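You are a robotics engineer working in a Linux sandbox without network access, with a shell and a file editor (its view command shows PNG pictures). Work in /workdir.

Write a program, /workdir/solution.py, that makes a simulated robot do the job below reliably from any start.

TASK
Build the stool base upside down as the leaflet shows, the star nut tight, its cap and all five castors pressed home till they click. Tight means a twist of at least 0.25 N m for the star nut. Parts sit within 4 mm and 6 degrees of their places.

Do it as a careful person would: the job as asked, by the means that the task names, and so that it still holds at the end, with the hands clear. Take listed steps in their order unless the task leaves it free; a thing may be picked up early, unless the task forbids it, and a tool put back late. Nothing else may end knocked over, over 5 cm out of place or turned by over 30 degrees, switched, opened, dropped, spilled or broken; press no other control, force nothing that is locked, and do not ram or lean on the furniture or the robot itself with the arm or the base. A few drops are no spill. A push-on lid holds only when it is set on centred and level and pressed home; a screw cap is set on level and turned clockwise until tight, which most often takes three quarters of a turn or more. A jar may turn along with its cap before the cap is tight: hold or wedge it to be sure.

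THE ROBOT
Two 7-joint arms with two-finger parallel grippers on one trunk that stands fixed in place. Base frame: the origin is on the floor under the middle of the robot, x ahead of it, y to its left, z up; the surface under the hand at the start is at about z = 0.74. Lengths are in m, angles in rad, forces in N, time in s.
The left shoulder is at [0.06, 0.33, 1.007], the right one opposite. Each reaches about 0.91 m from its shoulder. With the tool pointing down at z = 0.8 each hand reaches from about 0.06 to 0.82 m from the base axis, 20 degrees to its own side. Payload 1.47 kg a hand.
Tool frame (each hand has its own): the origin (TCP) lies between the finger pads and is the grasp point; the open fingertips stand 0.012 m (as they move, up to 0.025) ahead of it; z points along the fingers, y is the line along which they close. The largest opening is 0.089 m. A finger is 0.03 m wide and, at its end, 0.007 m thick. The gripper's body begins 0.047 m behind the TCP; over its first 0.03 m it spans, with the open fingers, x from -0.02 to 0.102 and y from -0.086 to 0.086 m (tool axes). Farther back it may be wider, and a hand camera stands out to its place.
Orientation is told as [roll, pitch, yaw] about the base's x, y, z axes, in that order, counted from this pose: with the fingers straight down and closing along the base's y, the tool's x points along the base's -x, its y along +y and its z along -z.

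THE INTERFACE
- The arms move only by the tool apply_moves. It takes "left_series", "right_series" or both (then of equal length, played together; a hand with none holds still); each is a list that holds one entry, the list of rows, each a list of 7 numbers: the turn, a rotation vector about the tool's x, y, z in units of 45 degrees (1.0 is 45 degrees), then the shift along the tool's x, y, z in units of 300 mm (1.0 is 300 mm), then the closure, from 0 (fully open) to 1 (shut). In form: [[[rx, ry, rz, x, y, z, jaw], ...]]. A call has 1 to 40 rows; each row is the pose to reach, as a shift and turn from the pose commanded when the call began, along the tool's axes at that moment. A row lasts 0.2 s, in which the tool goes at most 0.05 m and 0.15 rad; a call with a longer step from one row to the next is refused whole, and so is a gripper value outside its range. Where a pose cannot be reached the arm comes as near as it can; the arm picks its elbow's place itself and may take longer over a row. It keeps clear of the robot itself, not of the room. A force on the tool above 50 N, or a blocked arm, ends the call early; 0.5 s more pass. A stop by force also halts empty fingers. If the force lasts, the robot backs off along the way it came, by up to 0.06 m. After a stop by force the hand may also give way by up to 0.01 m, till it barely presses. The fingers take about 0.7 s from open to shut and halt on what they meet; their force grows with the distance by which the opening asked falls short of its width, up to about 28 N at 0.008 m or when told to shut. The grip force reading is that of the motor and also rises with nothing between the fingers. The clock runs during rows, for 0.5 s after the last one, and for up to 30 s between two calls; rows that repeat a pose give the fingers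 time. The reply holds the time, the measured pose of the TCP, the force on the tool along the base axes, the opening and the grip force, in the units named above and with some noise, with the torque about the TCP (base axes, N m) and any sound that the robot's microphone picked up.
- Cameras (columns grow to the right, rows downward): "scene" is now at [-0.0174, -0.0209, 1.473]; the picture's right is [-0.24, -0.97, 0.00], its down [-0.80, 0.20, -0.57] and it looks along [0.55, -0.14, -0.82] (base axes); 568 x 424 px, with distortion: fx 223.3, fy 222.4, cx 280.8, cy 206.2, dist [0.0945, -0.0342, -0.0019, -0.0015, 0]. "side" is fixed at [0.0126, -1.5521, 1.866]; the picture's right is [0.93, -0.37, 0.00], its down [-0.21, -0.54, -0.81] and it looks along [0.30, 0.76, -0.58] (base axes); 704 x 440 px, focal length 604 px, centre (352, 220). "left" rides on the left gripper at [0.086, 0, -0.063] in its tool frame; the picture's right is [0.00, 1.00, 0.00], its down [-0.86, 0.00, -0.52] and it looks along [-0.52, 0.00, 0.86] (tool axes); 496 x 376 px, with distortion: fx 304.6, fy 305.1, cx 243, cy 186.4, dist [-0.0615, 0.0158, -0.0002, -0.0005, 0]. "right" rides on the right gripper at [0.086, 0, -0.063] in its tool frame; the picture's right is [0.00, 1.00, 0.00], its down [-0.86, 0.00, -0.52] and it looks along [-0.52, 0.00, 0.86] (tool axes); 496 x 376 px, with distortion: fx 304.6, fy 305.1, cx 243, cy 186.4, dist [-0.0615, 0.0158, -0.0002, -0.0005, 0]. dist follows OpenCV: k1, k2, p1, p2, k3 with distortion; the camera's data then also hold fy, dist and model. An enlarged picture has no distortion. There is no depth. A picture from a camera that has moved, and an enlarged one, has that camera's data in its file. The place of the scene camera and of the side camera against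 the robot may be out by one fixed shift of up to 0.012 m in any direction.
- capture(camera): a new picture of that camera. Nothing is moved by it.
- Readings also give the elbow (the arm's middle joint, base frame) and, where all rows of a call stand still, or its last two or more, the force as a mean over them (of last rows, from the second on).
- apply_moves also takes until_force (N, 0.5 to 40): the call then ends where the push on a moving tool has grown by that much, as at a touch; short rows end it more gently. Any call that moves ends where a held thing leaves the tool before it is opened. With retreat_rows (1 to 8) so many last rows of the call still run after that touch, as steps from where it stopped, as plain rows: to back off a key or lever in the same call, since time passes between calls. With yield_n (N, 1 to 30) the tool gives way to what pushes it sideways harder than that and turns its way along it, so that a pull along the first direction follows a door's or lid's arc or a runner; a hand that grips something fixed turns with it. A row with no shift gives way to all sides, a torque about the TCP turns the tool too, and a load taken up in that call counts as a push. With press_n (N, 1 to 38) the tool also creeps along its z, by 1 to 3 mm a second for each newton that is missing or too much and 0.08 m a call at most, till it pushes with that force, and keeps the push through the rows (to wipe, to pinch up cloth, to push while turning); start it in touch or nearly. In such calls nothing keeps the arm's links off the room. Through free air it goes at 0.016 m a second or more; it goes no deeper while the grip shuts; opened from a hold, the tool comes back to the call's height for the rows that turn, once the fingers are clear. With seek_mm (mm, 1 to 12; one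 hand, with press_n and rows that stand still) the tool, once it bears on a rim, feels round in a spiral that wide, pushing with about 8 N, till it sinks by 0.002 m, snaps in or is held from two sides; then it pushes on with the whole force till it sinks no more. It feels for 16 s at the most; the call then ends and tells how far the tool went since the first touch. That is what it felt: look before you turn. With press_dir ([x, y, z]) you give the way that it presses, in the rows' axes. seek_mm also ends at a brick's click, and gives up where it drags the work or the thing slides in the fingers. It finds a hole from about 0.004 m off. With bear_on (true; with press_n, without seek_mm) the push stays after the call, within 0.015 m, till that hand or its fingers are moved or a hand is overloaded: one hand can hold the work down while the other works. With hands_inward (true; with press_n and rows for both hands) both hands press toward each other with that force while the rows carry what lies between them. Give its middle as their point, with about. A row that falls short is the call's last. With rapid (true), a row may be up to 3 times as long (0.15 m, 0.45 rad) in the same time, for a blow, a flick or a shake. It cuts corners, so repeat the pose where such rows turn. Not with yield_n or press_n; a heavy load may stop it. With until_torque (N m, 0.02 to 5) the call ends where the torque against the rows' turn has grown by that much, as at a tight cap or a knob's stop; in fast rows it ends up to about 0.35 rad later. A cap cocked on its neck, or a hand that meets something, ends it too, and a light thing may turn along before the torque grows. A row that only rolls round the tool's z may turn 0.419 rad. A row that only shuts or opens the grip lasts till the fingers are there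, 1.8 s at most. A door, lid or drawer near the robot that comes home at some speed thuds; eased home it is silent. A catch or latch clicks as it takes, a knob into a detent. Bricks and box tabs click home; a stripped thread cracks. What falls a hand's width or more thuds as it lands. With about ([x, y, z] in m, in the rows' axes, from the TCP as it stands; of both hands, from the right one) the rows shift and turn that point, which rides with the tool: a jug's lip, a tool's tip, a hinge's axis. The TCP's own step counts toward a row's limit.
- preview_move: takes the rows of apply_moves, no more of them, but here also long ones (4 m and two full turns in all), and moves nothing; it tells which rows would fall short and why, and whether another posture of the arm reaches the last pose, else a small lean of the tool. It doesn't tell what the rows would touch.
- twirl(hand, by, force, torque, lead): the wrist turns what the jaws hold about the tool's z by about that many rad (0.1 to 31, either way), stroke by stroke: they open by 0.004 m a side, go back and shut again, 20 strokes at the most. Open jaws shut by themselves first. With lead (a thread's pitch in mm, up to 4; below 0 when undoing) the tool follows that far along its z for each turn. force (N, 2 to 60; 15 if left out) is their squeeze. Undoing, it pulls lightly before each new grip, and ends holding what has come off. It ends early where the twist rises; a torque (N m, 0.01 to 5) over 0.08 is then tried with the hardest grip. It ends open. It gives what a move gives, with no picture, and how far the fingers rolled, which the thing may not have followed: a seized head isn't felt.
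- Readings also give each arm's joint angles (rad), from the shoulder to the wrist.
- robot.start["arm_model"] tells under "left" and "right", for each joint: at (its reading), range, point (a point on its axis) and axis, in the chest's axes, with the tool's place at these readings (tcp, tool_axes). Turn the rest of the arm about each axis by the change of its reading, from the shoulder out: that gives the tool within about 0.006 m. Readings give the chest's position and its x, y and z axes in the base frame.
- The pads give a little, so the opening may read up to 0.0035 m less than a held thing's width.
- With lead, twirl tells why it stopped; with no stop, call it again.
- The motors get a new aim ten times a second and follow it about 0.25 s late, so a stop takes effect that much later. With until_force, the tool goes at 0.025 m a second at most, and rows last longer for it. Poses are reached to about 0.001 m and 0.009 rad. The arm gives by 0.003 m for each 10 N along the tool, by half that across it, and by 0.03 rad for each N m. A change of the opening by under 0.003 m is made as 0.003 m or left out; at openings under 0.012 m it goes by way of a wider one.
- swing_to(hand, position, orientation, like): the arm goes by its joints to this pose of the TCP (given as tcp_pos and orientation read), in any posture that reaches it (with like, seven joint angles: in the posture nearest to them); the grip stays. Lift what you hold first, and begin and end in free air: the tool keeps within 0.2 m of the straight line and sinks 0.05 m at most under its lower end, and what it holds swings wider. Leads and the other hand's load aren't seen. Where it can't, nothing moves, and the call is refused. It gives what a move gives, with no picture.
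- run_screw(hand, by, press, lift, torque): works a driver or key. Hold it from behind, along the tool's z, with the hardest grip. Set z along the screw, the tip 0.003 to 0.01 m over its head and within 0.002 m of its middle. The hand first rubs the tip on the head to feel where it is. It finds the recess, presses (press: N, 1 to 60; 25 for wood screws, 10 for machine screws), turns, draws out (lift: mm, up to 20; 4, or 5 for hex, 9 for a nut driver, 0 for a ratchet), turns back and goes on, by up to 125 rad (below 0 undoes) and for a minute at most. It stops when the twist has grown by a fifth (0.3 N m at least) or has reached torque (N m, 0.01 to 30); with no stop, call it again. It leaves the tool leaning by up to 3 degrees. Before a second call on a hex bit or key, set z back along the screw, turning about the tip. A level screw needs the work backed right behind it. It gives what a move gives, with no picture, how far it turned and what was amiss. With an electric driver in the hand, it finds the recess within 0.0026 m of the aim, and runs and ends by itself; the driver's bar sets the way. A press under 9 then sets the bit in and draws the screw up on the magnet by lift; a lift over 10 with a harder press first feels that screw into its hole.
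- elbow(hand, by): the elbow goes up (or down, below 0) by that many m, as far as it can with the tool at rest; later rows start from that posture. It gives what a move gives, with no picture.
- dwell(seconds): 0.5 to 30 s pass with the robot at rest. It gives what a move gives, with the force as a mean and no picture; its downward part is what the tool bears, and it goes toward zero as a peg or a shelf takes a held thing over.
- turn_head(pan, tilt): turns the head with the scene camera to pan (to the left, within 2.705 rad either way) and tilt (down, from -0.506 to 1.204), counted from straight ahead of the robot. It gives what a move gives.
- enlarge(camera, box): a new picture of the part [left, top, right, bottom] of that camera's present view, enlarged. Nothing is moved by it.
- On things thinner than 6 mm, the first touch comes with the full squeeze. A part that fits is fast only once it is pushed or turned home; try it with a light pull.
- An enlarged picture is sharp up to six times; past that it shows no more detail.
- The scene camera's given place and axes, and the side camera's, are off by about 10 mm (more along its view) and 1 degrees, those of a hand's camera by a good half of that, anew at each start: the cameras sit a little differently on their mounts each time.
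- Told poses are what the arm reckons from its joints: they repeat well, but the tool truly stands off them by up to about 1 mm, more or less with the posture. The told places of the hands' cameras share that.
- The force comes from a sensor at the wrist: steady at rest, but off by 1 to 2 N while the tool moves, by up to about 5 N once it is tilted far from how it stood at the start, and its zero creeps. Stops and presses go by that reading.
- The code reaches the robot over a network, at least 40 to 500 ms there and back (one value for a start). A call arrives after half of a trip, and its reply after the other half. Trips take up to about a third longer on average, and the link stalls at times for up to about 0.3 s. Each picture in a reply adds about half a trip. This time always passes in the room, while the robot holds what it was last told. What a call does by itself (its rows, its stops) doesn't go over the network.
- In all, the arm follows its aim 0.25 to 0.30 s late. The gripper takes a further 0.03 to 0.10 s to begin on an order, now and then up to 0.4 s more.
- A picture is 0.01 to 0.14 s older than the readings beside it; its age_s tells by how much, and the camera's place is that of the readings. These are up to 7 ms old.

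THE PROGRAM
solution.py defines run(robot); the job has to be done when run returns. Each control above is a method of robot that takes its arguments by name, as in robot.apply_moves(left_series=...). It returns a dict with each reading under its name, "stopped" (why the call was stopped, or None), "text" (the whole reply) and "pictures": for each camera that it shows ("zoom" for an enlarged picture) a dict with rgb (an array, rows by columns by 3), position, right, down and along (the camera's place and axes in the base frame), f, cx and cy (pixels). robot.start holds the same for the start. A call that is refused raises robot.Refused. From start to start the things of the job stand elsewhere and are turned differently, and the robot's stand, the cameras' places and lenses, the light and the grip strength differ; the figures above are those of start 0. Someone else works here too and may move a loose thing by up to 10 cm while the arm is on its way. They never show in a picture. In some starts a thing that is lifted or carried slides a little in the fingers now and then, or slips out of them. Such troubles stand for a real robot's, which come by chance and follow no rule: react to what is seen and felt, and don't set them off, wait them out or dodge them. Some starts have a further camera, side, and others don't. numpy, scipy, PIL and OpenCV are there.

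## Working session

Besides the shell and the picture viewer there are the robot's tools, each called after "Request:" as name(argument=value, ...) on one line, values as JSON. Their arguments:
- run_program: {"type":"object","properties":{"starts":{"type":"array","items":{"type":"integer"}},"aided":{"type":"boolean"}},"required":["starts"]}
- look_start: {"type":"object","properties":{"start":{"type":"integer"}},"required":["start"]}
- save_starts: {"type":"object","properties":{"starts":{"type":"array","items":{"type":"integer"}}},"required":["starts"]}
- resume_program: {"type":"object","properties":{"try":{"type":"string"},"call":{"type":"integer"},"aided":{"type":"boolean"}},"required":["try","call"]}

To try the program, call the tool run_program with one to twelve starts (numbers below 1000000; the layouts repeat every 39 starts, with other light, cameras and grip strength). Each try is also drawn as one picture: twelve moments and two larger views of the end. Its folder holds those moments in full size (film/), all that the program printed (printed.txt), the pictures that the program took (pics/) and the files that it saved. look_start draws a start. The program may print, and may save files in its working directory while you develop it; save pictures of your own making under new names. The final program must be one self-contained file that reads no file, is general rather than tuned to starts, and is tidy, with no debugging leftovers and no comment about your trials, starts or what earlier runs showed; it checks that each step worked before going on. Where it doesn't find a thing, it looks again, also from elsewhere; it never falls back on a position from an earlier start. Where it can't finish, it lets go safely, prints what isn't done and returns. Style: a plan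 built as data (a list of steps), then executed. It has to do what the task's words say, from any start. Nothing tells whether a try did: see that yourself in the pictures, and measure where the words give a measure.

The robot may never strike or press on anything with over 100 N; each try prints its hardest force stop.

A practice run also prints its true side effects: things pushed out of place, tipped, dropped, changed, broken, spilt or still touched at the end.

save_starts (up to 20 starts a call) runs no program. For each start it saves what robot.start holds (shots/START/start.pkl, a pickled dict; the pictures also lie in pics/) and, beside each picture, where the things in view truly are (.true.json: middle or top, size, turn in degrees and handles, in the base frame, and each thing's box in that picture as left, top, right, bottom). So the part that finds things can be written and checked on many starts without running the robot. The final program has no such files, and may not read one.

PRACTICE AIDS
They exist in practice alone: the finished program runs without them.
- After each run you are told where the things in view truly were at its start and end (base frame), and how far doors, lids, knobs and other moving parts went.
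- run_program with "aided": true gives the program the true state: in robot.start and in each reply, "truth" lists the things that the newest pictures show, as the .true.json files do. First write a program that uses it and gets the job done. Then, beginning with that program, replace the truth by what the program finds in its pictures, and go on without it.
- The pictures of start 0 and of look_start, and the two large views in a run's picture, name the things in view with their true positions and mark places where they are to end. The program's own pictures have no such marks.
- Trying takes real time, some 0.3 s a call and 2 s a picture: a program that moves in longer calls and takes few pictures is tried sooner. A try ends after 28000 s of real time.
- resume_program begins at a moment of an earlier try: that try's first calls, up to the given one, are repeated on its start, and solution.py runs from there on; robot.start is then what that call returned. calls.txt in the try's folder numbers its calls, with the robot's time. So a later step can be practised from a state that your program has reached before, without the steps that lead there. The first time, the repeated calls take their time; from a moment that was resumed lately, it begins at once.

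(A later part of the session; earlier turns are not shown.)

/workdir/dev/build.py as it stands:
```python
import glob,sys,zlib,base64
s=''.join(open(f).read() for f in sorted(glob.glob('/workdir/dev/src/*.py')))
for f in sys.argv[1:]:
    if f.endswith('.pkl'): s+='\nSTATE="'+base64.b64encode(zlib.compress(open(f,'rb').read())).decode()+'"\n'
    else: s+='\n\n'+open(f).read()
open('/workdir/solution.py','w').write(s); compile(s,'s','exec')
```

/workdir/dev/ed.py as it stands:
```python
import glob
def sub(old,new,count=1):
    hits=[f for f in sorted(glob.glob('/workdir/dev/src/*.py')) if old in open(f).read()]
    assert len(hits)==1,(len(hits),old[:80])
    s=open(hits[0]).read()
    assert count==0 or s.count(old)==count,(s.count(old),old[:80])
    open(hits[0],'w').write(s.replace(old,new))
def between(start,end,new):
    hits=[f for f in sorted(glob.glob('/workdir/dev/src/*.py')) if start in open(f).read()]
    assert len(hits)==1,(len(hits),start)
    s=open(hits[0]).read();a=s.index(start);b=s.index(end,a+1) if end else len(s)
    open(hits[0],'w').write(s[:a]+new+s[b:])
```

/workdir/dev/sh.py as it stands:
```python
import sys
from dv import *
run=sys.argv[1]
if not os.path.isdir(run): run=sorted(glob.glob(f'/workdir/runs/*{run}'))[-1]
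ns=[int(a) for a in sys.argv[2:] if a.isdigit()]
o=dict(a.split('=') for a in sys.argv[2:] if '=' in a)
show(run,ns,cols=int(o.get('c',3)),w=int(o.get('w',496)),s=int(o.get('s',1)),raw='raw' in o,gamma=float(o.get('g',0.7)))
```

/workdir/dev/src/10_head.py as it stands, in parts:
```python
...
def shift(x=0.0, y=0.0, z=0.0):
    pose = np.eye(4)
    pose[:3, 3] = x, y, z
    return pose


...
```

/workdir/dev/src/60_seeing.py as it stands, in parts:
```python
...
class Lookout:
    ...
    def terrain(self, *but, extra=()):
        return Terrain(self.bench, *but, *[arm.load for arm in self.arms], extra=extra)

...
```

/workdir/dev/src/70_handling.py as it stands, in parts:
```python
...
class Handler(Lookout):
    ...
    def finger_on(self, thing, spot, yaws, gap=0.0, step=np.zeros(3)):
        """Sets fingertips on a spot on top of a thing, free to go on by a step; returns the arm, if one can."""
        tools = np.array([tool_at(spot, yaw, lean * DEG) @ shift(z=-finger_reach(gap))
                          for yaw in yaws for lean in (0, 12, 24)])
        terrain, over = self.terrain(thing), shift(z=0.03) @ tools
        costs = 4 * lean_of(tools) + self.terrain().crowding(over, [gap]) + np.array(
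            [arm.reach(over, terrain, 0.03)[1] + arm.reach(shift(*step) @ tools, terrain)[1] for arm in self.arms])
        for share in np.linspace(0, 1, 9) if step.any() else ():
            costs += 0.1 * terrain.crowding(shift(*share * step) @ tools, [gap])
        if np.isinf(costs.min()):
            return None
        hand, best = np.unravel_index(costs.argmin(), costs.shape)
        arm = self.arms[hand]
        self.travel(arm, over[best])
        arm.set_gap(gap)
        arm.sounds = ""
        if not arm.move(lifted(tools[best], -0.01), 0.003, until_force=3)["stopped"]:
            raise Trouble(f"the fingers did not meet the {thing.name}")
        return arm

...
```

```bash
cd /workdir/dev; cat > e3.py <<'E'
from ed import *
sub("terrain, over = self.terrain(thing), shift(z=0.03) @ tools","terrain, over = self.terrain(thing), shift(z=0.045) @ tools")
E
python3 e3.py; python3 build.py
```

```text
(no output)
```

Request:
run_program(starts=[265,234,275,278,279,283,287,291,297,302,308,309])

```text
start 265: the program ran to its end; ended at 1766 s after 766 calls; force stops 0; side effects: none; picture: runs/025_start265/film.png
truly, at the start (base frame, m): base hub middle [0.473, -0.021, 0.778], turned 38.0 degrees; base leg middle [0.355, 0.292, 0.759], turned -92.0 degrees; base leg middle [0.428, 0.265, 0.759], turned 87.0 degrees; base leg middle [0.489, 0.35, 0.759], turned 89.0 degrees; base leg middle [0.549, 0.302, 0.759], turned 85.0 degrees; base leg middle [0.62, 0.308, 0.759], turned 91.0 degrees; clamp plate middle [0.718, -0.41, 0.747], turned 117.0 degrees; hub washer middle [0.695, 0.176, 0.759], turned -85.0 degrees; star nut middle [0.608, 0.129, 0.747], turned 162.0 degrees; thread cap middle [0.686, 0.27, 0.754], turned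 -22.0 degrees; grey castor middle [0.484, -0.171, 0.764], turned 134.0 degrees; grey castor middle [0.377, -0.173, 0.764], turned -136.0 degrees; grey castor middle [0.346, -0.061, 0.764], turned 177.0 degrees; grey castor middle [0.619, -0.275, 0.764], turned -44.0 degrees; grey castor middle [0.653, -0.149, 0.764], turned 119.0 degrees; castor block middle [0.446, -0.375, 0.754], turned -90.0 degrees
truly, at the end (base frame, m): base hub middle [0.501, -0.029, 0.778], turned -59.0 degrees; base leg middle [0.422, -0.12, 0.759], turned -133.0 degrees; base leg middle [0.514, 0.088, 0.759], turned 84.0 degrees; base leg middle [0.564, -0.134, 0.759], turned -59.0 degrees; base leg middle [0.619, -0.005, 0.759], turned 12.0 degrees; base leg middle [0.392, 0.016, 0.759], turned 157.0 degrees; clamp plate middle [0.503, -0.032, 0.785], turned 49.0 degrees; hub washer middle [0.502, -0.031, 0.792], turned -131.0 degrees; star nut middle [0.502, -0.031, 0.801], turned -76.0 degrees; thread cap middle [0.502, -0.031, 0.815], turned -57.0 degrees; grey castor middle [0.528, 0.148, 0.789], turned -68.0 degrees; grey castor middle [0.589, -0.207, 0.789], turned -148.0 degrees; grey castor middle [0.337, 0.038, 0.789], turned -26.0 degrees; grey castor middle [0.377, -0.19, 0.789], turned -68.0 degrees; grey castor middle [0.702, 0.022, 0.789], turned 52.0 degrees; castor block middle [0.446, -0.375, 0.754], turned -90.0 degrees
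lay the clamp plate over the stud: the plate slipped out of the fingers
all steps are done

start 234: the program ran to its end; ended at 1319 s after 590 calls; force stops 0; side effects: none; picture: runs/025_start234/film.png
truly, at the start (base frame, m): base hub middle [0.399, -0.028, 0.778], turned -22.0 degrees; base leg middle [0.343, 0.181, 0.759], turned 93.0 degrees; base leg middle [0.452, 0.177, 0.759], turned 111.0 degrees; base leg middle [0.566, -0.012, 0.759], turned 66.0 degrees; base leg middle [0.552, 0.197, 0.759], turned 87.0 degrees; base leg middle [0.624, 0.193, 0.759], turned 90.0 degrees; clamp plate middle [0.633, -0.46, 0.747], turned 10.0 degrees; hub washer middle [0.684, 0.14, 0.759], turned -90.0 degrees; star nut middle [0.785, 0.083, 0.747], turned 131.0 degrees; thread cap middle [0.739, 0.307, 0.746], turned -112.0 degrees; grey castor middle [0.525, -0.205, 0.764], turned -169.0 degrees; grey castor middle [0.38, -0.341, 0.764], turned -140.0 degrees; grey castor middle [0.6, -0.332, 0.764], turned 116.0 degrees; grey castor middle [0.37, -0.639, 0.764], turned 86.0 degrees; grey castor middle [0.603, -0.619, 0.764], turned -107.0 degrees; peg board middle [0.684, 0.205, 0.752], turned -90.0 degrees
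truly, at the end (base frame, m): base hub middle [0.531, -0.011, 0.778], turned -133.0 degrees; base leg middle [0.648, 0.011, 0.759], turned 12.0 degrees; base leg middle [0.421, 0.037, 0.759], turned 156.0 degrees; base leg middle [0.588, -0.117, 0.759], turned -61.0 degrees; base leg middle [0.544, 0.106, 0.759], turned 83.0 degrees; base leg middle [0.449, -0.101, 0.759], turned -133.0 degrees; clamp plate middle [0.53, -0.013, 0.785], turned 101.0 degrees; hub washer middle [0.53, -0.012, 0.792], turned 41.0 degrees; star nut middle [0.53, -0.013, 0.801], turned -174.0 degrees; thread cap middle [0.53, -0.013, 0.815], turned 140.0 degrees; grey castor middle [0.404, -0.171, 0.789], turned -69.0 degrees; grey castor middle [0.61, -0.191, 0.789], turned -149.0 degrees; grey castor middle [0.363, 0.057, 0.789], turned -49.0 degrees; grey castor middle [0.726, 0.041, 0.789], turned 71.0 degrees; grey castor middle [0.558, 0.196, 0.789], turned 71.0 degrees; castor block middle [0.446, -0.475, 0.754], turned -90.0 degrees
all steps are done

start 275: the program ran to its end; ended at 1624 s after 647 calls; force stops 0; side effects: none; picture: runs/025_start275/film.png
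truly, at the start (base frame, m): base hub middle [0.6, 0.016, 0.778], turned 113.0 degrees; base leg middle [0.335, 0.31, 0.759], turned 89.0 degrees; base leg middle [0.416, 0.451, 0.759], turned 107.0 degrees; base leg middle [0.461, 0.307, 0.759], turned 5.0 degrees; base leg middle [0.476, 0.21, 0.759], turned -158.0 degrees; base leg middle [0.782, 0.482, 0.759], turned 178.0 degrees; clamp plate middle [0.693, -0.369, 0.747], turned -43.0 degrees; hub washer middle [0.667, 0.254, 0.759], turned -78.0 degrees; star nut middle [0.674, 0.406, 0.752], turned 55.0 degrees; thread cap middle [0.799, 0.326, 0.746], turned -86.0 degrees; grey castor middle [0.371, -0.03, 0.764], turned -49.0 degrees; grey castor middle [0.478, -0.537, 0.764], turned -48.0 degrees; grey castor middle [0.385, -0.218, 0.764], turned 45.0 degrees; grey castor middle [0.653, -0.196, 0.764], turned -67.0 degrees; grey castor middle [0.498, -0.15, 0.764], turned 14.0 degrees; peg board middle [0.654, 0.318, 0.752], turned -78.0 degrees
truly, at the end (base frame, m): base hub middle [0.503, -0.027, 0.778], turned 6.0 degrees; base leg middle [0.402, 0.034, 0.759], turned 149.0 degrees; base leg middle [0.554, -0.136, 0.759], turned -66.0 degrees; base leg middle [0.624, -0.013, 0.759], turned 7.0 degrees; base leg middle [0.529, 0.091, 0.759], turned 78.0 degrees; base leg middle [0.416, -0.106, 0.759], turned -138.0 degrees; clamp plate middle [0.506, -0.027, 0.785], turned 42.0 degrees; hub washer middle [0.505, -0.026, 0.792], turned 92.0 degrees; star nut middle [0.505, -0.026, 0.801], turned -173.0 degrees; thread cap middle [0.505, -0.026, 0.815], turned 3.0 degrees; grey castor middle [0.713, 0.003, 0.789], turned 27.0 degrees; grey castor middle [0.551, 0.179, 0.789], turned 67.0 degrees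; grey castor middle [0.599, -0.208, 0.789], turned -13.0 degrees; grey castor middle [0.351, 0.065, 0.789], turned -33.0 degrees; grey castor middle [0.365, -0.171, 0.789], turned -73.0 degrees; castor block middle [0.446, -0.375, 0.754], turned -90.0 degrees
drop the five legs into the hub: the leg is no longer where it was
press the five castors home: a leg is not where it was fitted
all steps are done

start 278: the program ran to its end; ended at 1749 s after 763 calls; force stops 0; side effects: none; picture: runs/025_start278/film.png
truly, at the start (base frame, m): base hub middle [0.604, 0.048, 0.778], turned -166.0 degrees; base leg middle [0.371, 0.406, 0.759], turned 87.0 degrees; base leg middle [0.441, 0.38, 0.759], turned -86.0 degrees; base leg middle [0.598, 0.162, 0.759], turned -4.0 degrees; base leg middle [0.516, 0.401, 0.759], turned 99.0 degrees; base leg middle [0.604, 0.304, 0.759], turned 77.0 degrees; clamp plate middle [0.618, -0.373, 0.747], turned 176.0 degrees; hub washer middle [0.684, 0.29, 0.759], turned -90.0 degrees; star nut middle [0.793, 0.44, 0.747], turned 29.0 degrees; grey castor middle [0.595, -0.094, 0.764], turned -28.0 degrees; grey castor middle [0.483, -0.49, 0.764], turned 172.0 degrees; grey castor middle [0.431, -0.036, 0.764], turned -114.0 degrees; grey castor middle [0.544, -0.202, 0.764], turned 5.0 degrees; grey castor middle [0.346, -0.387, 0.78], turned 15.0 degrees; castor block middle [0.438, -0.329, 0.754], turned -90.0 degrees; peg board middle [0.684, 0.355, 0.752], turned -90.0 degrees
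truly, at the end (base frame, m): base hub middle [0.519, 0.059, 0.778], turned -36.0 degrees; base leg middle [0.618, -0.014, 0.759], turned -37.0 degrees; base leg middle [0.484, -0.056, 0.759], turned -108.0 degrees; base leg middle [0.484, 0.172, 0.759], turned 108.0 degrees; base leg middle [0.401, 0.057, 0.759], turned -180.0 degrees; base leg middle [0.618, 0.128, 0.759], turned 36.0 degrees; clamp plate middle [0.522, 0.058, 0.785], turned 97.0 degrees; hub washer middle [0.521, 0.058, 0.792], turned -132.0 degrees; star nut middle [0.521, 0.058, 0.801], turned -131.0 degrees; thread cap middle [0.521, 0.058, 0.815], turned 88.0 degrees; grey castor middle [0.468, -0.142, 0.789], turned -63.0 degrees; grey castor middle [0.663, -0.063, 0.789], turned -165.0 degrees; grey castor middle [0.314, 0.048, 0.789], turned -144.0 degrees; grey castor middle [0.677, 0.188, 0.789], turned 95.0 degrees; grey castor middle [0.46, 0.259, 0.789], turned 96.0 degrees; castor block middle [0.452, -0.325, 0.754], turned -87.0 degrees
set the star nut on the stud: the nut slipped out of the fingers
press the five castors home: the fingers did not close on the castor
all steps are done

start 279: the program ran to its end; ended at 1749 s after 722 calls; force stops 0; side effects: none; picture: runs/025_start279/film.png
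truly, at the start (base frame, m): base hub middle [0.484, 0.031, 0.778], turned -90.0 degrees; base leg middle [0.71, 0.176, 0.759], turned 4.0 degrees; base leg middle [0.391, 0.275, 0.759], turned 83.0 degrees; base leg middle [0.54, 0.203, 0.759], turned 59.0 degrees; base leg middle [0.876, 0.291, 0.759], turned 97.0 degrees; base leg middle [0.569, 0.394, 0.759], turned 103.0 degrees; clamp plate middle [0.647, -0.059, 0.747], turned -52.0 degrees; hub washer middle [0.759, 0.322, 0.759], turned -89.0 degrees; star nut middle [0.443, 0.421, 0.747], turned -82.0 degrees; thread cap middle [0.651, 0.368, 0.746], turned -93.0 degrees; grey castor middle [0.425, -0.467, 0.764], turned -78.0 degrees; grey castor middle [0.501, -0.475, 0.764], turned 123.0 degrees; grey castor middle [0.646, -0.283, 0.764], turned 179.0 degrees; grey castor middle [0.708, -0.447, 0.764], turned 179.0 degrees; grey castor middle [0.551, -0.248, 0.779], turned -91.0 degrees; castor block middle [0.496, -0.325, 0.754], turned -90.0 degrees
truly, at the end (base frame, m): base hub middle [0.529, 0.002, 0.778], turned -71.0 degrees; base leg middle [0.566, 0.114, 0.759], turned 73.0 degrees; base leg middle [0.434, -0.072, 0.759], turned -143.0 degrees; base leg middle [0.432, 0.068, 0.759], turned 145.0 degrees; base leg middle [0.65, 0.001, 0.759], turned 1.0 degrees; base leg middle [0.569, -0.114, 0.759], turned -71.0 degrees; clamp plate middle [0.531, -0.001, 0.785], turned -1.0 degrees; hub washer middle [0.53, 0.0, 0.792], turned 88.0 degrees; star nut middle [0.53, -0.001, 0.801], turned 100.0 degrees; thread cap middle [0.53, -0.001, 0.815], turned 46.0 degrees; grey castor middle [0.71, -0.004, 0.789], turned -160.0 degrees; grey castor middle [0.581, 0.172, 0.789], turned -119.0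 degrees; grey castor middle [0.377, -0.133, 0.789], turned -79.0 degrees; grey castor middle [0.374, 0.097, 0.789], turned -79.0 degrees; grey castor middle [0.581, -0.195, 0.789], turned -140.0 degrees; castor block middle [0.496, -0.325, 0.754], turned -90.0 degrees
set the hub where the base has room: the plate is no longer where it was
press the cap home: the cap is not in the fingers as it was taken
all steps are done

start 283: the program ran to its end; ended at 1634 s after 628 calls; force stops 0; side effects: none; picture: runs/025_start283/film.png
truly, at the start (base frame, m): base hub middle [0.603, -0.058, 0.778], turned 65.0 degrees; base leg middle [0.366, 0.338, 0.759], turned 122.0 degrees; base leg middle [0.419, 0.151, 0.759], turned 165.0 degrees; base leg middle [0.386, -0.029, 0.759], turned 4.0 degrees; base leg middle [0.48, 0.321, 0.759], turned 87.0 degrees; base leg middle [0.547, 0.231, 0.759], turned 86.0 degrees; clamp plate middle [0.703, -0.35, 0.747], turned 116.0 degrees; hub washer middle [0.643, 0.277, 0.759], turned -107.0 degrees; star nut middle [0.56, 0.077, 0.747], turned -64.0 degrees; thread cap middle [0.64, 0.39, 0.75], turned -31.0 degrees; grey castor middle [0.599, -0.196, 0.764], turned 94.0 degrees; grey castor middle [0.564, -0.415, 0.764], turned 27.0 degrees; grey castor middle [0.492, -0.202, 0.764], turned 68.0 degrees; grey castor middle [0.281, -0.525, 0.764], turned 60.0 degrees; grey castor middle [0.321, -0.174, 0.764], turned -133.0 degrees; castor block middle [0.396, -0.375, 0.754], turned -90.0 degrees
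truly, at the end (base frame, m): base hub middle [0.453, 0.017, 0.778], turned 132.0 degrees; base leg middle [0.568, -0.005, 0.759], turned -11.0 degrees; base leg middle [0.462, -0.101, 0.759], turned -85.0 degrees; base leg middle [0.342, -0.031, 0.759], turned -156.0 degrees; base leg middle [0.369, 0.106, 0.759], turned 133.0 degrees; base leg middle [0.511, 0.123, 0.759], turned 60.0 degrees; clamp plate middle [0.452, 0.019, 0.785], turned -103.0 degrees; hub washer middle [0.451, 0.019, 0.792], turned -142.0 degrees; star nut middle [0.451, 0.019, 0.801], turned 75.0 degrees; thread cap middle [0.451, 0.019, 0.815], turned -90.0 degrees; grey castor middle [0.63, -0.01, 0.789], turned 140.0 degrees; grey castor middle [0.271, -0.077, 0.789], turned -98.0 degrees; grey castor middle [0.477, -0.189, 0.789], turned -59.0 degrees; grey castor middle [0.322, 0.146, 0.789], turned -78.0 degrees; grey castor middle [0.546, 0.203, 0.789], turned 100.0 degrees; castor block middle [0.396, -0.375, 0.754], turned -90.0 degrees
drop the five legs into the hub: the leg is no longer where it was
all steps are done

start 287: the program ran to its end; ended at 1285 s after 600 calls; force stops 0; side effects: none; picture: runs/025_start287/film.png
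truly, at the start (base frame, m): base hub middle [0.518, -0.244, 0.778], turned 0.0 degrees; base leg middle [0.466, 0.324, 0.759], turned 87.0 degrees; base leg middle [0.548, 0.145, 0.759], turned 95.0 degrees; base leg middle [0.665, -0.137, 0.759], turned -174.0 degrees; base leg middle [0.646, 0.225, 0.759], turned 63.0 degrees; base leg middle [0.713, 0.015, 0.759], turned 148.0 degrees; clamp plate middle [0.767, -0.276, 0.747], turned -85.0 degrees; hub washer middle [0.777, 0.129, 0.759], turned -83.0 degrees; star nut middle [0.752, 0.406, 0.747], turned 70.0 degrees; thread cap middle [0.756, 0.341, 0.746], turned 165.0 degrees; grey castor middle [0.646, -0.261, 0.764], turned 145.0 degrees; grey castor middle [0.635, -0.373, 0.764], turned -137.0 degrees; grey castor middle [0.746, -0.431, 0.764], turned -110.0 degrees; grey castor middle [0.756, -0.533, 0.764], turned -88.0 degrees; grey castor middle [0.738, -0.632, 0.764], turned 64.0 degrees; castor block middle [0.546, -0.475, 0.754], turned -90.0 degrees
truly, at the end (base frame, m): base hub middle [0.579, -0.008, 0.778], turned -73.0 degrees; base leg middle [0.7, -0.011, 0.759], turned 0.0 degrees; base leg middle [0.483, 0.06, 0.759], turned 144.0 degrees; base leg middle [0.616, -0.125, 0.759], turned -73.0 degrees; base leg middle [0.618, 0.103, 0.759], turned 72.0 degrees; base leg middle [0.483, -0.081, 0.759], turned -144.0 degrees; clamp plate middle [0.579, -0.011, 0.785], turned -85.0 degrees; hub washer middle [0.58, -0.01, 0.792], turned -104.0 degrees; star nut middle [0.58, -0.011, 0.801], turned 10.0 degrees; thread cap middle [0.58, -0.011, 0.815], turned 45.0 degrees; grey castor middle [0.437, -0.125, 0.789], turned 0.0 degrees; grey castor middle [0.437, 0.11, 0.789], turned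 20.0 degrees; grey castor middle [0.644, 0.19, 0.789], turned 80.0 degrees; grey castor middle [0.624, -0.202, 0.789], turned -160.0 degrees; grey castor middle [0.76, -0.006, 0.789], turned 160.0 degrees; castor block middle [0.546, -0.475, 0.754], turned -90.0 degrees
find the parts: the hub was not seen well enough to calibrate on
all steps are done

start 291: the program ran to its end; ended at 1711 s after 669 calls; force stops 0; side effects: none; picture: runs/025_start291/film.png
truly, at the start (base frame, m): base hub middle [0.523, -0.161, 0.778], turned 174.0 degrees; base leg middle [0.361, 0.196, 0.759], turned 99.0 degrees; base leg middle [0.591, 0.049, 0.759], turned 108.0 degrees; base leg middle [0.508, 0.286, 0.759], turned -85.0 degrees; base leg middle [0.39, -0.048, 0.759], turned -68.0 degrees; base leg middle [0.698, -0.07, 0.759], turned 69.0 degrees; clamp plate middle [0.645, -0.479, 0.747], turned -126.0 degrees; hub washer middle [0.593, 0.229, 0.759], turned -96.0 degrees; star nut middle [0.777, 0.259, 0.747], turned 165.0 degrees; thread cap middle [0.612, 0.301, 0.754], turned 128.0 degrees; grey castor middle [0.681, -0.29, 0.764], turned 31.0 degrees; grey castor middle [0.562, -0.279, 0.764], turned -107.0 degrees; grey castor middle [0.496, -0.31, 0.764], turned -78.0 degrees; grey castor middle [0.37, -0.223, 0.764], turned -25.0 degrees; grey castor middle [0.463, -0.565, 0.764], turned 40.0 degrees; castor block middle [0.446, -0.425, 0.754], turned -90.0 degrees
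truly, at the end (base frame, m): base hub middle [0.483, -0.019, 0.778], turned -2.0 degrees; base leg middle [0.527, 0.094, 0.759], turned 70.0 degrees; base leg middle [0.519, -0.134, 0.759], turned -74.0 degrees; base leg middle [0.391, 0.054, 0.759], turned 143.0 degrees; base leg middle [0.386, -0.086, 0.759], turned -146.0 degrees; base leg middle [0.606, -0.022, 0.759], turned -1.0 degrees; clamp plate middle [0.485, -0.019, 0.785], turned 175.0 degrees; hub washer middle [0.485, -0.019, 0.792], turned -95.0 degrees; star nut middle [0.486, -0.019, 0.801], turned -171.0 degrees; thread cap middle [0.486, -0.019, 0.815], turned 148.0 degrees; grey castor middle [0.554, -0.211, 0.789], turned -18.0 degrees; grey castor middle [0.559, 0.179, 0.789], turned 62.0 degrees; grey castor middle [0.689, -0.036, 0.789], turned -59.0 degrees; grey castor middle [0.328, -0.143, 0.789], turned -77.0 degrees; grey castor middle [0.338, 0.086, 0.789], turned -60.0 degrees; castor block middle [0.446, -0.425, 0.754], turned -90.0 degrees
drop the five legs into the hub: the fingers met something on their way down to the leg
all steps are done

start 297: the program ran to its end; ended at 2496 s after 917 calls; force stops 0; side effects: none; picture: runs/025_start297/film.png
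truly, at the start (base frame, m): base hub middle [0.523, 0.046, 0.778], turned -41.0 degrees; base leg middle [0.386, 0.382, 0.759], turned 94.0 degrees; base leg middle [0.482, 0.265, 0.759], turned 88.0 degrees; base leg middle [0.545, 0.391, 0.759], turned 85.0 degrees; base leg middle [0.639, 0.373, 0.759], turned -88.0 degrees; base leg middle [0.703, 0.09, 0.759], turned -38.0 degrees; clamp plate middle [0.51, -0.141, 0.747], turned 175.0 degrees; hub washer middle [0.794, 0.321, 0.759], turned -76.0 degrees; star nut middle [0.549, 0.182, 0.747], turned 16.0 degrees; thread cap middle [0.693, 0.452, 0.746], turned 7.0 degrees; grey castor middle [0.4, -0.043, 0.764], turned -174.0 degrees; grey castor middle [0.665, -0.383, 0.779], turned 152.0 degrees; grey castor middle [0.632, -0.145, 0.764], turned 80.0 degrees; grey castor middle [0.706, -0.06, 0.764], turned -176.0 degrees; grey castor middle [0.794, -0.329, 0.764], turned -117.0 degrees; castor block middle [0.566, -0.365, 0.754], turned -91.0 degrees
truly, at the end (base frame, m): base hub middle [0.56, 0.061, 0.778], turned -56.0 degrees; base leg middle [0.629, -0.041, 0.759], turned -56.0 degrees; base leg middle [0.567, 0.178, 0.759], turned 87.0 degrees; base leg middle [0.677, 0.092, 0.759], turned 17.0 degrees; base leg middle [0.488, -0.036, 0.759], turned -128.0 degrees; base leg middle [0.449, 0.099, 0.759], turned 160.0 degrees; clamp plate middle [0.562, 0.058, 0.785], turned -129.0 degrees; hub washer middle [0.562, 0.059, 0.792], turned -130.0 degrees; star nut middle [0.562, 0.058, 0.801], turned 152.0 degrees; thread cap middle [0.562, 0.058, 0.815], turned 154.0 degrees; grey castor middle [0.581, 0.242, 0.789], turned -45.0 degrees; grey castor middle [0.763, 0.108, 0.789], turned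 -22.0 degrees; grey castor middle [0.66, -0.092, 0.789], turned 135.0 degrees; grey castor middle [0.37, 0.112, 0.789], turned -124.0 degrees; grey castor middle [0.449, -0.109, 0.789], turned -65.0 degrees
lay the washer on the plate: the washer did not go in
lay the washer on the plate: the washer slipped out of the fingers
lay the washer on the plate: the fingers did not close on the washer
press the five castors home: the castor slipped out of the fingers
all steps are done

start 302: the program ran to its end; ended at 1267 s after 563 calls; force stops 0; side effects: none; picture: runs/025_start302/film.png
truly, at the start (base frame, m): base hub middle [0.428, 0.065, 0.778], turned 84.0 degrees; base leg middle [0.352, 0.374, 0.759], turned -86.0 degrees; base leg middle [0.447, 0.367, 0.759], turned 109.0 degrees; base leg middle [0.648, 0.111, 0.759], turned -180.0 degrees; base leg middle [0.682, 0.507, 0.759], turned -3.0 degrees; base leg middle [0.547, 0.339, 0.759], turned -77.0 degrees; clamp plate middle [0.745, -0.281, 0.747], turned 92.0 degrees; hub washer middle [0.736, 0.291, 0.759], turned -120.0 degrees; star nut middle [0.752, 0.392, 0.751], turned -104.0 degrees; thread cap middle [0.65, 0.204, 0.746], turned 45.0 degrees; grey castor middle [0.36, -0.066, 0.764], turned 2.0 degrees; grey castor middle [0.613, -0.185, 0.764], turned 4.0 degrees; grey castor middle [0.563, -0.052, 0.764], turned 21.0 degrees; grey castor middle [0.639, -0.422, 0.764], turned -167.0 degrees; grey castor middle [0.416, -0.161, 0.764], turned -93.0 degrees; castor block middle [0.446, -0.325, 0.754], turned -90.0 degrees
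truly, at the end (base frame, m): base hub middle [0.518, 0.006, 0.778], turned 39.0 degrees; base leg middle [0.489, -0.108, 0.759], turned -105.0 degrees; base leg middle [0.613, 0.084, 0.759], turned 39.0 degrees; base leg middle [0.477, 0.12, 0.759], turned 111.0 degrees; base leg middle [0.621, -0.058, 0.759], turned -33.0 degrees; base leg middle [0.401, 0.001, 0.759], turned -176.0 degrees; clamp plate middle [0.521, 0.008, 0.785], turned 71.0 degrees; hub washer middle [0.521, 0.008, 0.792], turned 70.0 degrees; star nut middle [0.52, 0.008, 0.801], turned -79.0 degrees; thread cap middle [0.52, 0.008, 0.815], turned 103.0 degrees; grey castor middle [0.447, 0.174, 0.789], turned -102.0 degrees; grey castor middle [0.477, -0.194, 0.789], turned -62.0 degrees; grey castor middle [0.669, -0.104, 0.789], turned -162.0 degrees; grey castor middle [0.669, 0.147, 0.789], turned 99.0 degrees; grey castor middle [0.337, -0.014, 0.789], turned -41.0 degrees; castor block middle [0.446, -0.325, 0.754], turned -90.0 degrees
all steps are done

start 308: the program ran to its end; ended at 1771 s after 769 calls; force stops 0; side effects: none; picture: runs/025_start308/film.png
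truly, at the start (base frame, m): base hub middle [0.644, -0.102, 0.778], turned 84.0 degrees; base leg middle [0.347, 0.073, 0.759], turned 65.0 degrees; base leg middle [0.397, 0.354, 0.759], turned -68.0 degrees; base leg middle [0.487, 0.403, 0.759], turned 92.0 degrees; base leg middle [0.56, 0.476, 0.759], turned 95.0 degrees; base leg middle [0.546, 0.129, 0.759], turned -33.0 degrees; clamp plate middle [0.676, -0.352, 0.747], turned 69.0 degrees; hub washer middle [0.673, 0.324, 0.759], turned -89.0 degrees; star nut middle [0.635, 0.456, 0.752], turned 138.0 degrees; thread cap middle [0.774, 0.324, 0.746], turned 132.0 degrees; grey castor middle [0.466, -0.474, 0.764], turned 122.0 degrees; grey castor middle [0.353, -0.495, 0.764], turned -84.0 degrees; grey castor middle [0.48, -0.016, 0.764], turned 64.0 degrees; grey castor middle [0.426, -0.206, 0.764], turned 21.0 degrees; grey castor middle [0.332, -0.154, 0.764], turned -171.0 degrees; castor block middle [0.446, -0.325, 0.754], turned -90.0 degrees
truly, at the end (base frame, m): base hub middle [0.519, -0.015, 0.778], turned 45.0 degrees; base leg middle [0.467, 0.094, 0.759], turned 116.0 degrees; base leg middle [0.502, -0.131, 0.759], turned -99.0 degrees; base leg middle [0.605, 0.072, 0.759], turned 45.0 degrees; base leg middle [0.628, -0.067, 0.759], turned -27.0 degrees; base leg middle [0.402, -0.031, 0.759], turned -172.0 degrees; clamp plate middle [0.521, -0.013, 0.785], turned 110.0 degrees; hub washer middle [0.521, -0.014, 0.792], turned -64.0 degrees; star nut middle [0.52, -0.013, 0.801], turned 103.0 degrees; thread cap middle [0.52, -0.013, 0.815], turned 177.0 degrees; grey castor middle [0.481, -0.193, 0.789], turned 124.0 degrees; grey castor middle [0.659, 0.141, 0.789],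 turned 84.0 degrees; grey castor middle [0.442, 0.176, 0.789], turned 64.0 degrees; grey castor middle [0.34, -0.05, 0.789], turned -36.0 degrees; grey castor middle [0.709, -0.094, 0.789], turned 26.0 degrees; castor block middle [0.446, -0.325, 0.754], turned -90.0 degrees
set the hub where the base has room: the castor slipped out of the fingers
lay the clamp plate over the stud: the plate slipped out of the fingers
screw the star nut tight: the nut did not come down tight
screw the star nut tight: the nut is not seen on the stud
all steps are done

start 309: the program ran to its end; ended at 1683 s after 702 calls; force stops 0; side effects: none; picture: runs/025_start309/film.png
truly, at the start (base frame, m): base hub middle [0.674, 0.0, 0.778], turned -155.0 degrees; base leg middle [0.581, 0.179, 0.759], turned 26.0 degrees; base leg middle [0.402, 0.183, 0.759], turned 84.0 degrees; base leg middle [0.5, 0.367, 0.759], turned 97.0 degrees; base leg middle [0.585, 0.446, 0.759], turned -96.0 degrees; base leg middle [0.674, 0.367, 0.759], turned 90.0 degrees; clamp plate middle [0.726, -0.331, 0.747], turned 13.0 degrees; hub washer middle [0.738, 0.308, 0.759], turned -90.0 degrees; star nut middle [0.745, 0.225, 0.747], turned 44.0 degrees; thread cap middle [0.737, 0.12, 0.746], turned 85.0 degrees; grey castor middle [0.586, -0.401, 0.779], turned 59.0 degrees; grey castor middle [0.597, -0.194, 0.764], turned 140.0 degrees; grey castor middle [0.784, -0.192, 0.764], turned -124.0 degrees; grey castor middle [0.489, -0.503, 0.764], turned -12.0 degrees; grey castor middle [0.522, -0.106, 0.764], turned 91.0 degrees; castor block middle [0.496, -0.325, 0.754], turned -90.0 degrees
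truly, at the end (base frame, m): base hub middle [0.538, 0.038, 0.778], turned 8.0 degrees; base leg middle [0.562, 0.157, 0.759], turned 80.0 degrees; base leg middle [0.435, 0.094, 0.759], turned 152.0 degrees; base leg middle [0.594, -0.069, 0.759], turned -64.0 degrees; base leg middle [0.66, 0.057, 0.759], turned 9.0 degrees; base leg middle [0.455, -0.046, 0.759], turned -136.0 degrees; clamp plate middle [0.541, 0.038, 0.785], turned 141.0 degrees; hub washer middle [0.541, 0.038, 0.792], turned -116.0 degrees; star nut middle [0.541, 0.038, 0.801], turned 31.0 degrees; thread cap middle [0.541, 0.038, 0.815], turned -70.0 degrees; grey castor middle [0.747, 0.061, 0.789], turned -30.0 degrees; grey castor middle [0.374, 0.115, 0.789], turned -71.0 degrees; grey castor middle [0.575, 0.246, 0.789], turned 89.0 degrees; grey castor middle [0.613, -0.144, 0.789], turned -151.0 degrees; grey castor middle [0.401, -0.114, 0.789], turned -92.0 degrees; castor block middle [0.496, -0.325, 0.754], turned -90.0 degrees
drop the five legs into the hub: the leg slipped out of the fingers
drop the five legs into the hub: the leg slipped out of the fingers
drop the five legs into the hub: the fingers met something on their way down to the leg
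all steps are done
```

```bash
cd /workdir/dev; grep -n "TROUBLE" ../runs/025_start308/log.txt; awk '/set_the_star_nut/{f=1} /press_the_cap/{f=0} f' ../runs/025_start308/log.txt | grep -v "swing\|^found" | grep -v "apply  \[\|look" | sed 's/, / /g; s/  */ /g' | cut -c1-330 | head -90
```

```text
95:TROUBLE set the hub where the base has room the castor slipped out of the fingers 
480:TROUBLE lay the clamp plate over the stud the plate slipped out of the fingers 
722:TROUBLE screw the star nut tight the nut did not come down tight 
776:TROUBLE screw the star nut tight the nut is not seen on the stud 
STATE 365 set_the_star_nut real 1311
plan nut [0.636 0.4556 0.7468] 1.091
examine nut [0.6344 0.4546 0.7465] 180 0.3327
 leaning [0.6348 0.4541 0.7514] 27 0.8083 0.02593
plan nut [0.6348 0.4541 0.7514] 1.717
pick nut left cost 1.717 lean 26.87 0 slope 0.1131 open 0.056 [0. 0.0011 0.0302]
hover [-0.1 -0. 0.03 0.3 -0.34 0.79] 0.8304
 #379 t=754.8 l apply {'until_force': 6} [0.624 0.4542 0.7723] F [-0.4 -0.8 0.0] M [0.11 -0.08 0.1] gap 0.0557 0.1 
load [ 0.19 -0.92 0.18 -1.32 13.15 -1.48] 0.7978 0.3451
carry 0.105 0
load [ 0. 0. 0. -0. 0. -0.] 0.797 0.777
core [ 0.01 -0.47 -0.19 -0.02 0. -0. ] 0.6872
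line up [ 0.49 -0.52 12.6 ] [ 0.12 0.09 -0. ]
 #387 t=765.1 l apply {'until_force': 7} [0.5203 -0.0114 0.8546] F [-0.4 -0.1 -0.1] M [0.03 -0.06 0.04] gap 0.042 28.6 
load [-0. 0. 0. 0. 0. -0.] 0.7968 0.7768
core [-0.35 0.06 -0.08 0.01 -0.1 0. ] 0.68
line up [0.17 0.63 6.3 ] [-0.2 -0.27 0. ]
 #389 t=766.7 l apply {'until_force': 7} [0.5206 -0.0124 0.8482] F [-0.3 -0.5 -0.2] M [0.07 -0.05 0.04] gap 0.042 28 
load [-0. -0. -0. -0. 0. 0.] 0.7928 0.7728
core [-0.22 0.05 -0.07 0.06 -0.11 0. ] 0.6813
line up [ 0.03 -0.26 0.01] [0.11 0.08 0. ]
 #391 t=769.6 l apply {'until_force': 4} [0.52 -0.0124 0.8329] F [-0.2 -0.4 0.3] M [0.08 0.0 0.04] gap 0.042 27.1 stopped in row 10 (left hand): the force on the tool changed by as much as was asked; the commanded pose now lies on the row's line as far along as the tool got 
short [-0.2554 0.6135 9.0988]
seat nut [ 1.62 0.92 12.05] 0.04156 0.801
STATE 394 nut_done real 1375
STATE 394 screw_the_star_n real 1375
tightening left 2.899 0.2398 30.01
tightening right 2.44 0.2503 29.96
leg [ 0.32 -0.02 0.12 0.01 -0.07 -3.17] [0.7137 0.7137]
 #403 t=803.9 l apply {'until_force': 6} [0.4483 0.1378 0.7727] F [-0.3 -0.7 0.2] M [0.09 -0.05 0.06] gap 0.0403 0 
core [ 1.98 0.7 0.01 -0.11 0.04 0. ] 0.7268
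seat nut [-0.84 -1.35 10.17] 0.06106 0.8632
 #407 t=810.7 r apply {'until_force': 6} [0.5208 -0.0105 0.8289] F [0.6 -0.5 -0.6] M [0.06 0.06 -0.01] gap 0.0564 0 
 #408 t=874.2 r twirl {'by': 31.0 'force': 15 'torque': 0.45 'lead': 1.5} [0.5213 -0.0107 0.826] F [0.7 -0.3 -0.4] M [0.03 0.07 -0.01] gap 0.0605 0 ['fingers rolled: 17.802' 'strokes: 7']
core [ 0.38 -0.09 0. -0.01 0.03 0. ] 0.7212
seat nut [-1.89 -1.51 5.43] 0.05589 0.8169
 #413 t=881.8 r apply {'until_force': 6} [0.5216 -0.0115 0.8248] F [0.8 -0.3 -0.4] M [0.03 0.08 -0.01] gap 0.0564 0.2 
 #414 t=943.5 r twirl {'by': 29.047283755252984 'force': 15 'torque': 0.45 'lead': 1.5} [0.5216 -0.0109 0.8217] F [0.6 -0.2 -0.4] M [0.02 0.05 -0.02] gap 0.0605 0.1 ['fingers rolled: 16.406' 'strokes: 6']
core [-0.07 0.17 0.04 -0.05 0.02 0. ] 0.6524
seat nut [-1.34 -0.54 -0.22] 0.0469 0.8415
 #419 t=950.9 r apply {'until_force': 6} [0.5216 -0.011 0.8187] F [0.5 -0.1 -0.5] M [0.0 0.04 -0.02] gap 0.0564 0 
 #420 t=984.2 r twirl {'by': 6.283185307179586 'force': 15 'torque': 0.45 'lead': 1.5} [0.5212 -0.0111 0.8185] F [0.7 -0.4 -0.5] M [0.04 0.07 -0.02] gap 0.06 0 the twist at the wrist rose to the torque asked for ['fingers rolled: 4.102' 'strokes: 4']
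core [-0.02 -0.01 -0.09 -0.05 -0.02 0. ] 0.6845
seat nut [ 2.03 -0.85 4.43] 0.07797 0.8064
TROUBLE screw the star nut tight the nut did not come down tight 
resurvey [-0.2 -0.4 0.3 -0. -0. 8.7] 0.4633 [-0.2 -0.4 0.3 -0. 0. 8.7] 0.463
STATE 447 screw_the_star_n real 2034
tightening left 2.898 0.2398 30.02
tightening right 2.428 0.2506 29.95
leg [-1.08 2.25 0.09 -0.01 -0.06 11.23] [0.7181 0.718 ]
 #454 t=1060.4 l apply {'until_force': 6} [0.4474 0.137 0.7724] F [-0.4 -0.9 -0.4] M [0.08 -0.09 0.07] gap 0.0403 0.1 
core [-0.15 -0.23 0.04 0.01 0.1 0. ] 0.6776
seat nut [-2.98 -0.53 1.08] 0.09356 0.822
 #458 t=1066.0 r apply {'until_force': 6} [0.5217 -0.0117 0.8207] F [0.5 -0.6 -0.3] M [0.09 0.04 -0.01] gap 0.0559 0.1 
 #459 t=1078.1 r twirl {'by': 10.789661977698662 'force': 15 'torque': 0.45 'lead': 1.5} [0.5218 -0.0115 0.8209] F [0.6 -0.7 -0.4] M [0.1 0.05 -0.01] gap 0.0612 0.3 the twist at the wrist rose to the torque asked for ['fingers rolled: 0.017' 'strokes: 2']
core [ 0.32 0.09 0.01 -0.07 -0.04 0. ] 0.6619
seat nut [-3.18 -0.37 0.42] 0.09566 0.795
TROUBLE screw the star nut tight the nut is not seen on the stud 
resurvey [-1.1 -0.2 0.4 -0.1 -0. 19. ] 0.4617 [-1.3 -0.2 0.4 -0.1 -0. 20. ] 0.4645
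STATE 486 screw_the_star_n real 2206
tightening left 2.896 0.2398 30.02
tightening right 2.47 0.2496 29.95
leg [ 0.72 -2.8 0.01 -0.03 -0.03 -19.52] [0.3399 0.6979]
 #493 t=1159.0 l apply {'until_force': 6} [0.4464 0.1386 0.7729] F [-0.5 -0.7 -0.4] M [0.05 -0.1 0.05] gap 0.0403 0.1 
core [ 0.99 -0.46 -0.05 0.01 0.07 0. ] 0.706
seat nut [-0.08 0. 0.95] 0.1214 0.8257
 #497 t=1164.5 r apply {'until_force': 6} [0.5216 -0.0113 0.8209] F [0.9 -0.5 -0.5] M [0.07 0.1 -0.01] gap 0.0559 0 
 #498 t=1176.8 r twirl {'by': 10.281678427063586 'force': 15 'torque': 0.45 'lead': 1.5} [0.5217 -0.0118 0.8213] F [0.5 -0.6 -0.4] M [0.09 0.05 -0.01] gap 0.0612 0.1 the twist at the wrist rose to the torque asked for ['fingers rolled: 0.017' 'strokes: 2']
core [-0.03 -0.02 -0.02 -0.01 0.02 0. ] 0.6909
seat nut [ 0.73 -0.71 2.15] 0.1292 0.7604
STATE 504 tight real 2328
```

```bash
cd /workdir/dev; grep -B3 "seat nut" ../runs/025_start308/log.txt | grep look; python3 sh.py 025_start308 411 417 423 456 462 495 c=3 w=500; grep -h "seat nut" ../runs/025_*/log.txt | awk '{printf "%s | ", $0} NR%4==0 {print ""}' | sed 's/seat nut//g; s/  */ /g' | head -20
```

```text
    #394 look l [-0.1  0.3 -0.2 -1.2 -0.8 -0. ]
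    #405 look r [ 0.4 -0.1 -0.2 -2.4 -0.7 -0.3]
    #411 look r [-0.4 -0.4 -0.2 -2.8  5.1  0.5]
    #417 look r [-0.4  0.2 -0.4  2.3 -1.5 -3.4]
    #422 look r [-0.1  0.1 -0.6 -1.1  0.  -0.9]
    #456 look r [-0.2 -0.2 -0.1  0.9 -8.4 -2.2]
    #461 look r [-0.1  0.2 -0.5 -1.4 -0.5 -0.3]
    #495 look r [ 0.7 -0.1 -1.   1.6  4.8 -1.1]
    #500 look r [ 0.1 -0.6 -0.4 -0.9 -0.6  0.7]
 [ 0.78 0.59 10.51] 0.1195 0.8403 | [ 0.83 0.36 11.77] 0.1444 0.8004 | [-2.21 -0.09 5.84] 0.09481 0.8018 | [-2.28 -0.14 1.89] 0.09435 0.7809 | 
 [-0.89 -0.15 -0.49] 0.1224 0.8487 | [0.72 0.69 9.97] 0.04081 0.8542 | [-0.51 -0.74 9.87] 0.04967 0.8003 | [-1.45 -1.42 6.16] 0.03091 0.8021 | 
 [-0.53 0.31 -0.21] 0.01642 0.7534 | [-1.19 -0.53 -0.18] 0.03316 0.752 | [ 0.25 -0.64 10.3 ] 0.07395 0.84 | [-0.65 2.03 10.24] 0.07824 0.8339 | 
 [-0.69 0.43 5.03] 0.05212 0.7678 | [-0.04 1.39 -0.39] 0.06068 0.7474 | [0. 0.68 0.21] 0.07714 0.8366 | [-0.07 0.58 3.42] 0.01349 0.1884 | 
 [-0.74 -0.84 10.77] 0.02018 0.8541 | [ 1.42 1.43 10.67] 0.01377 0.85 | [-1.8 1.14 7.53] 0.04646 0.8469 | [-0.81 1.15 2.22] 0.03443 0.8374 | 
 [0.89 0.35 0.63] 0.01896 0.8257 | [-0.73 -0.86 9.92] 0.07275 0.8443 | [ 0.74 1.97 10.33] 0.1002 0.7919 | [1.05 1.9 2.45] 0.07038 0.7695 | 
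 [1.58 1.57 0.46] 0.06369 0.7852 | [ 0.39 1.35 -0.46] 0.06107 0.7438 | [0.84 0.73 0.48] 0.05077 0.7291 | [ 0.33 0.93 10.27] 0.05444 0.853 | 
 [-0.15 -0.02 10.49] 0.086 0.86 | [-0.93 -1.86 5.31] 0.0416 0.8091 | [-0.91 -1.93 1.24] 0.04106 0.7893 | [ 0.57 -2.34 2.12] 0.07152 0.8195 | 
 [-0.37 -0.89 9.78] 0.01287 0.8286 | [ 0.71 1.99 10.51] 0.03647 0.8467 | [1.27 1.73 2.13] 0.01986 0.836 | [0.34 0.06 1.76] 0.03498 0.786 | 
 [ 0.69 0.9 -0.23] 0.01863 0.8093 | [ 0.49 -0.82 10.29] 0.04858 0.7932 | [ 0.32 2.08 10.28] 0.04644 0.8125 | [0.05 1.36 3.11] 0.07269 0.7669 | 
 [-0.4 0.28 0.32] 0.08665 0.7379 | [-0. 0.3 -0.41] 0.07076 0.7961 | [-0.94 -1.62 11.54] 0.07758 0.8493 | [0.64 2.11 8.73] 0.06787 0.8404 | 
 [0.52 1.06 4.41] 0.08274 0.801 | [0.14 0.07 1.83] 0.1005 0.7978 | [ 0.8 1.52 -0.33] 0.09194 0.8331 | [ 0.81 0.46 10.49] 0.03467 0.8574 | 
 [-0.47 -0.68 9.56] 0.03261 0.8087 | [-0.97 -0.69 4.57] 0.02844 0.8011 | [-0.27 0.15 -0.93] 0.03281 0.7965 | [-1.21 -0.53 -0.24] 0.01761 0.7635 | 
 [ 1.62 0.92 12.05] 0.04156 0.801 | [-0.84 -1.35 10.17] 0.06106 0.8632 | [-1.89 -1.51 5.43] 0.05589 0.8169 | [-1.34 -0.54 -0.22] 0.0469 0.8415 | 
 [ 2.03 -0.85 4.43] 0.07797 0.8064 | [-2.98 -0.53 1.08] 0.09356 0.822 | [-3.18 -0.37 0.42] 0.09566 0.795 | [-0.08 0. 0.95] 0.1214 0.8257 | 
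 [ 0.73 -0.71 2.15] 0.1292 0.7604 | [-0.05 -0.94 10.29] 0.03827 0.8584 | [ 0.35 1.97 10.9 ] 0.02763 0.7738 | [0.9 2. 2.77] 0.03797 0.7951 | 
 [0.47 1.1 0.29] 0.04374 0.7787 | [2.01 0.55 2.68] 0.003925 0.7637 | Traceback (most recent call last):
  File "/workdir/dev/sh.py", line 7, in <module>
    show(run,ns,cols=int(o.get('c',3)),w=int(o.get('w',496)),s=int(o.get('s',1)),raw='raw' in o,gamma=float(o.get('g',0.7)))
    ~~~~^^^^^^^^^^^^^^^^^^^^^^^^^^^^^^^^^^^^^^^^^^^^^^^^^^^^^^^^^^^^^^^^^^^^^^^^^^^^^^^^^^^^^^^^^^^^^^^^^^^^^^^^^^^^^^^^^^^^
  File "/workdir/dev/dv.py", line 23, in show
    v=vv(run,n);bodies=[];others=[]
  File "/workdir/dev/dv.py", line 18, in vv
    z=pickle.load(open(f'{run}/v{n:04d}.pkl','rb'));p=dict(z['picture']);p['rgb']=cv2.imdecode(p['rgb'],1)
                  ~~~~^^^^^^^^^^^^^^^^^^^^^^^^^^^^
FileNotFoundError: [Errno 2] No such file or directory: '/workdir/runs/025_start308/v0423.pkl'
```

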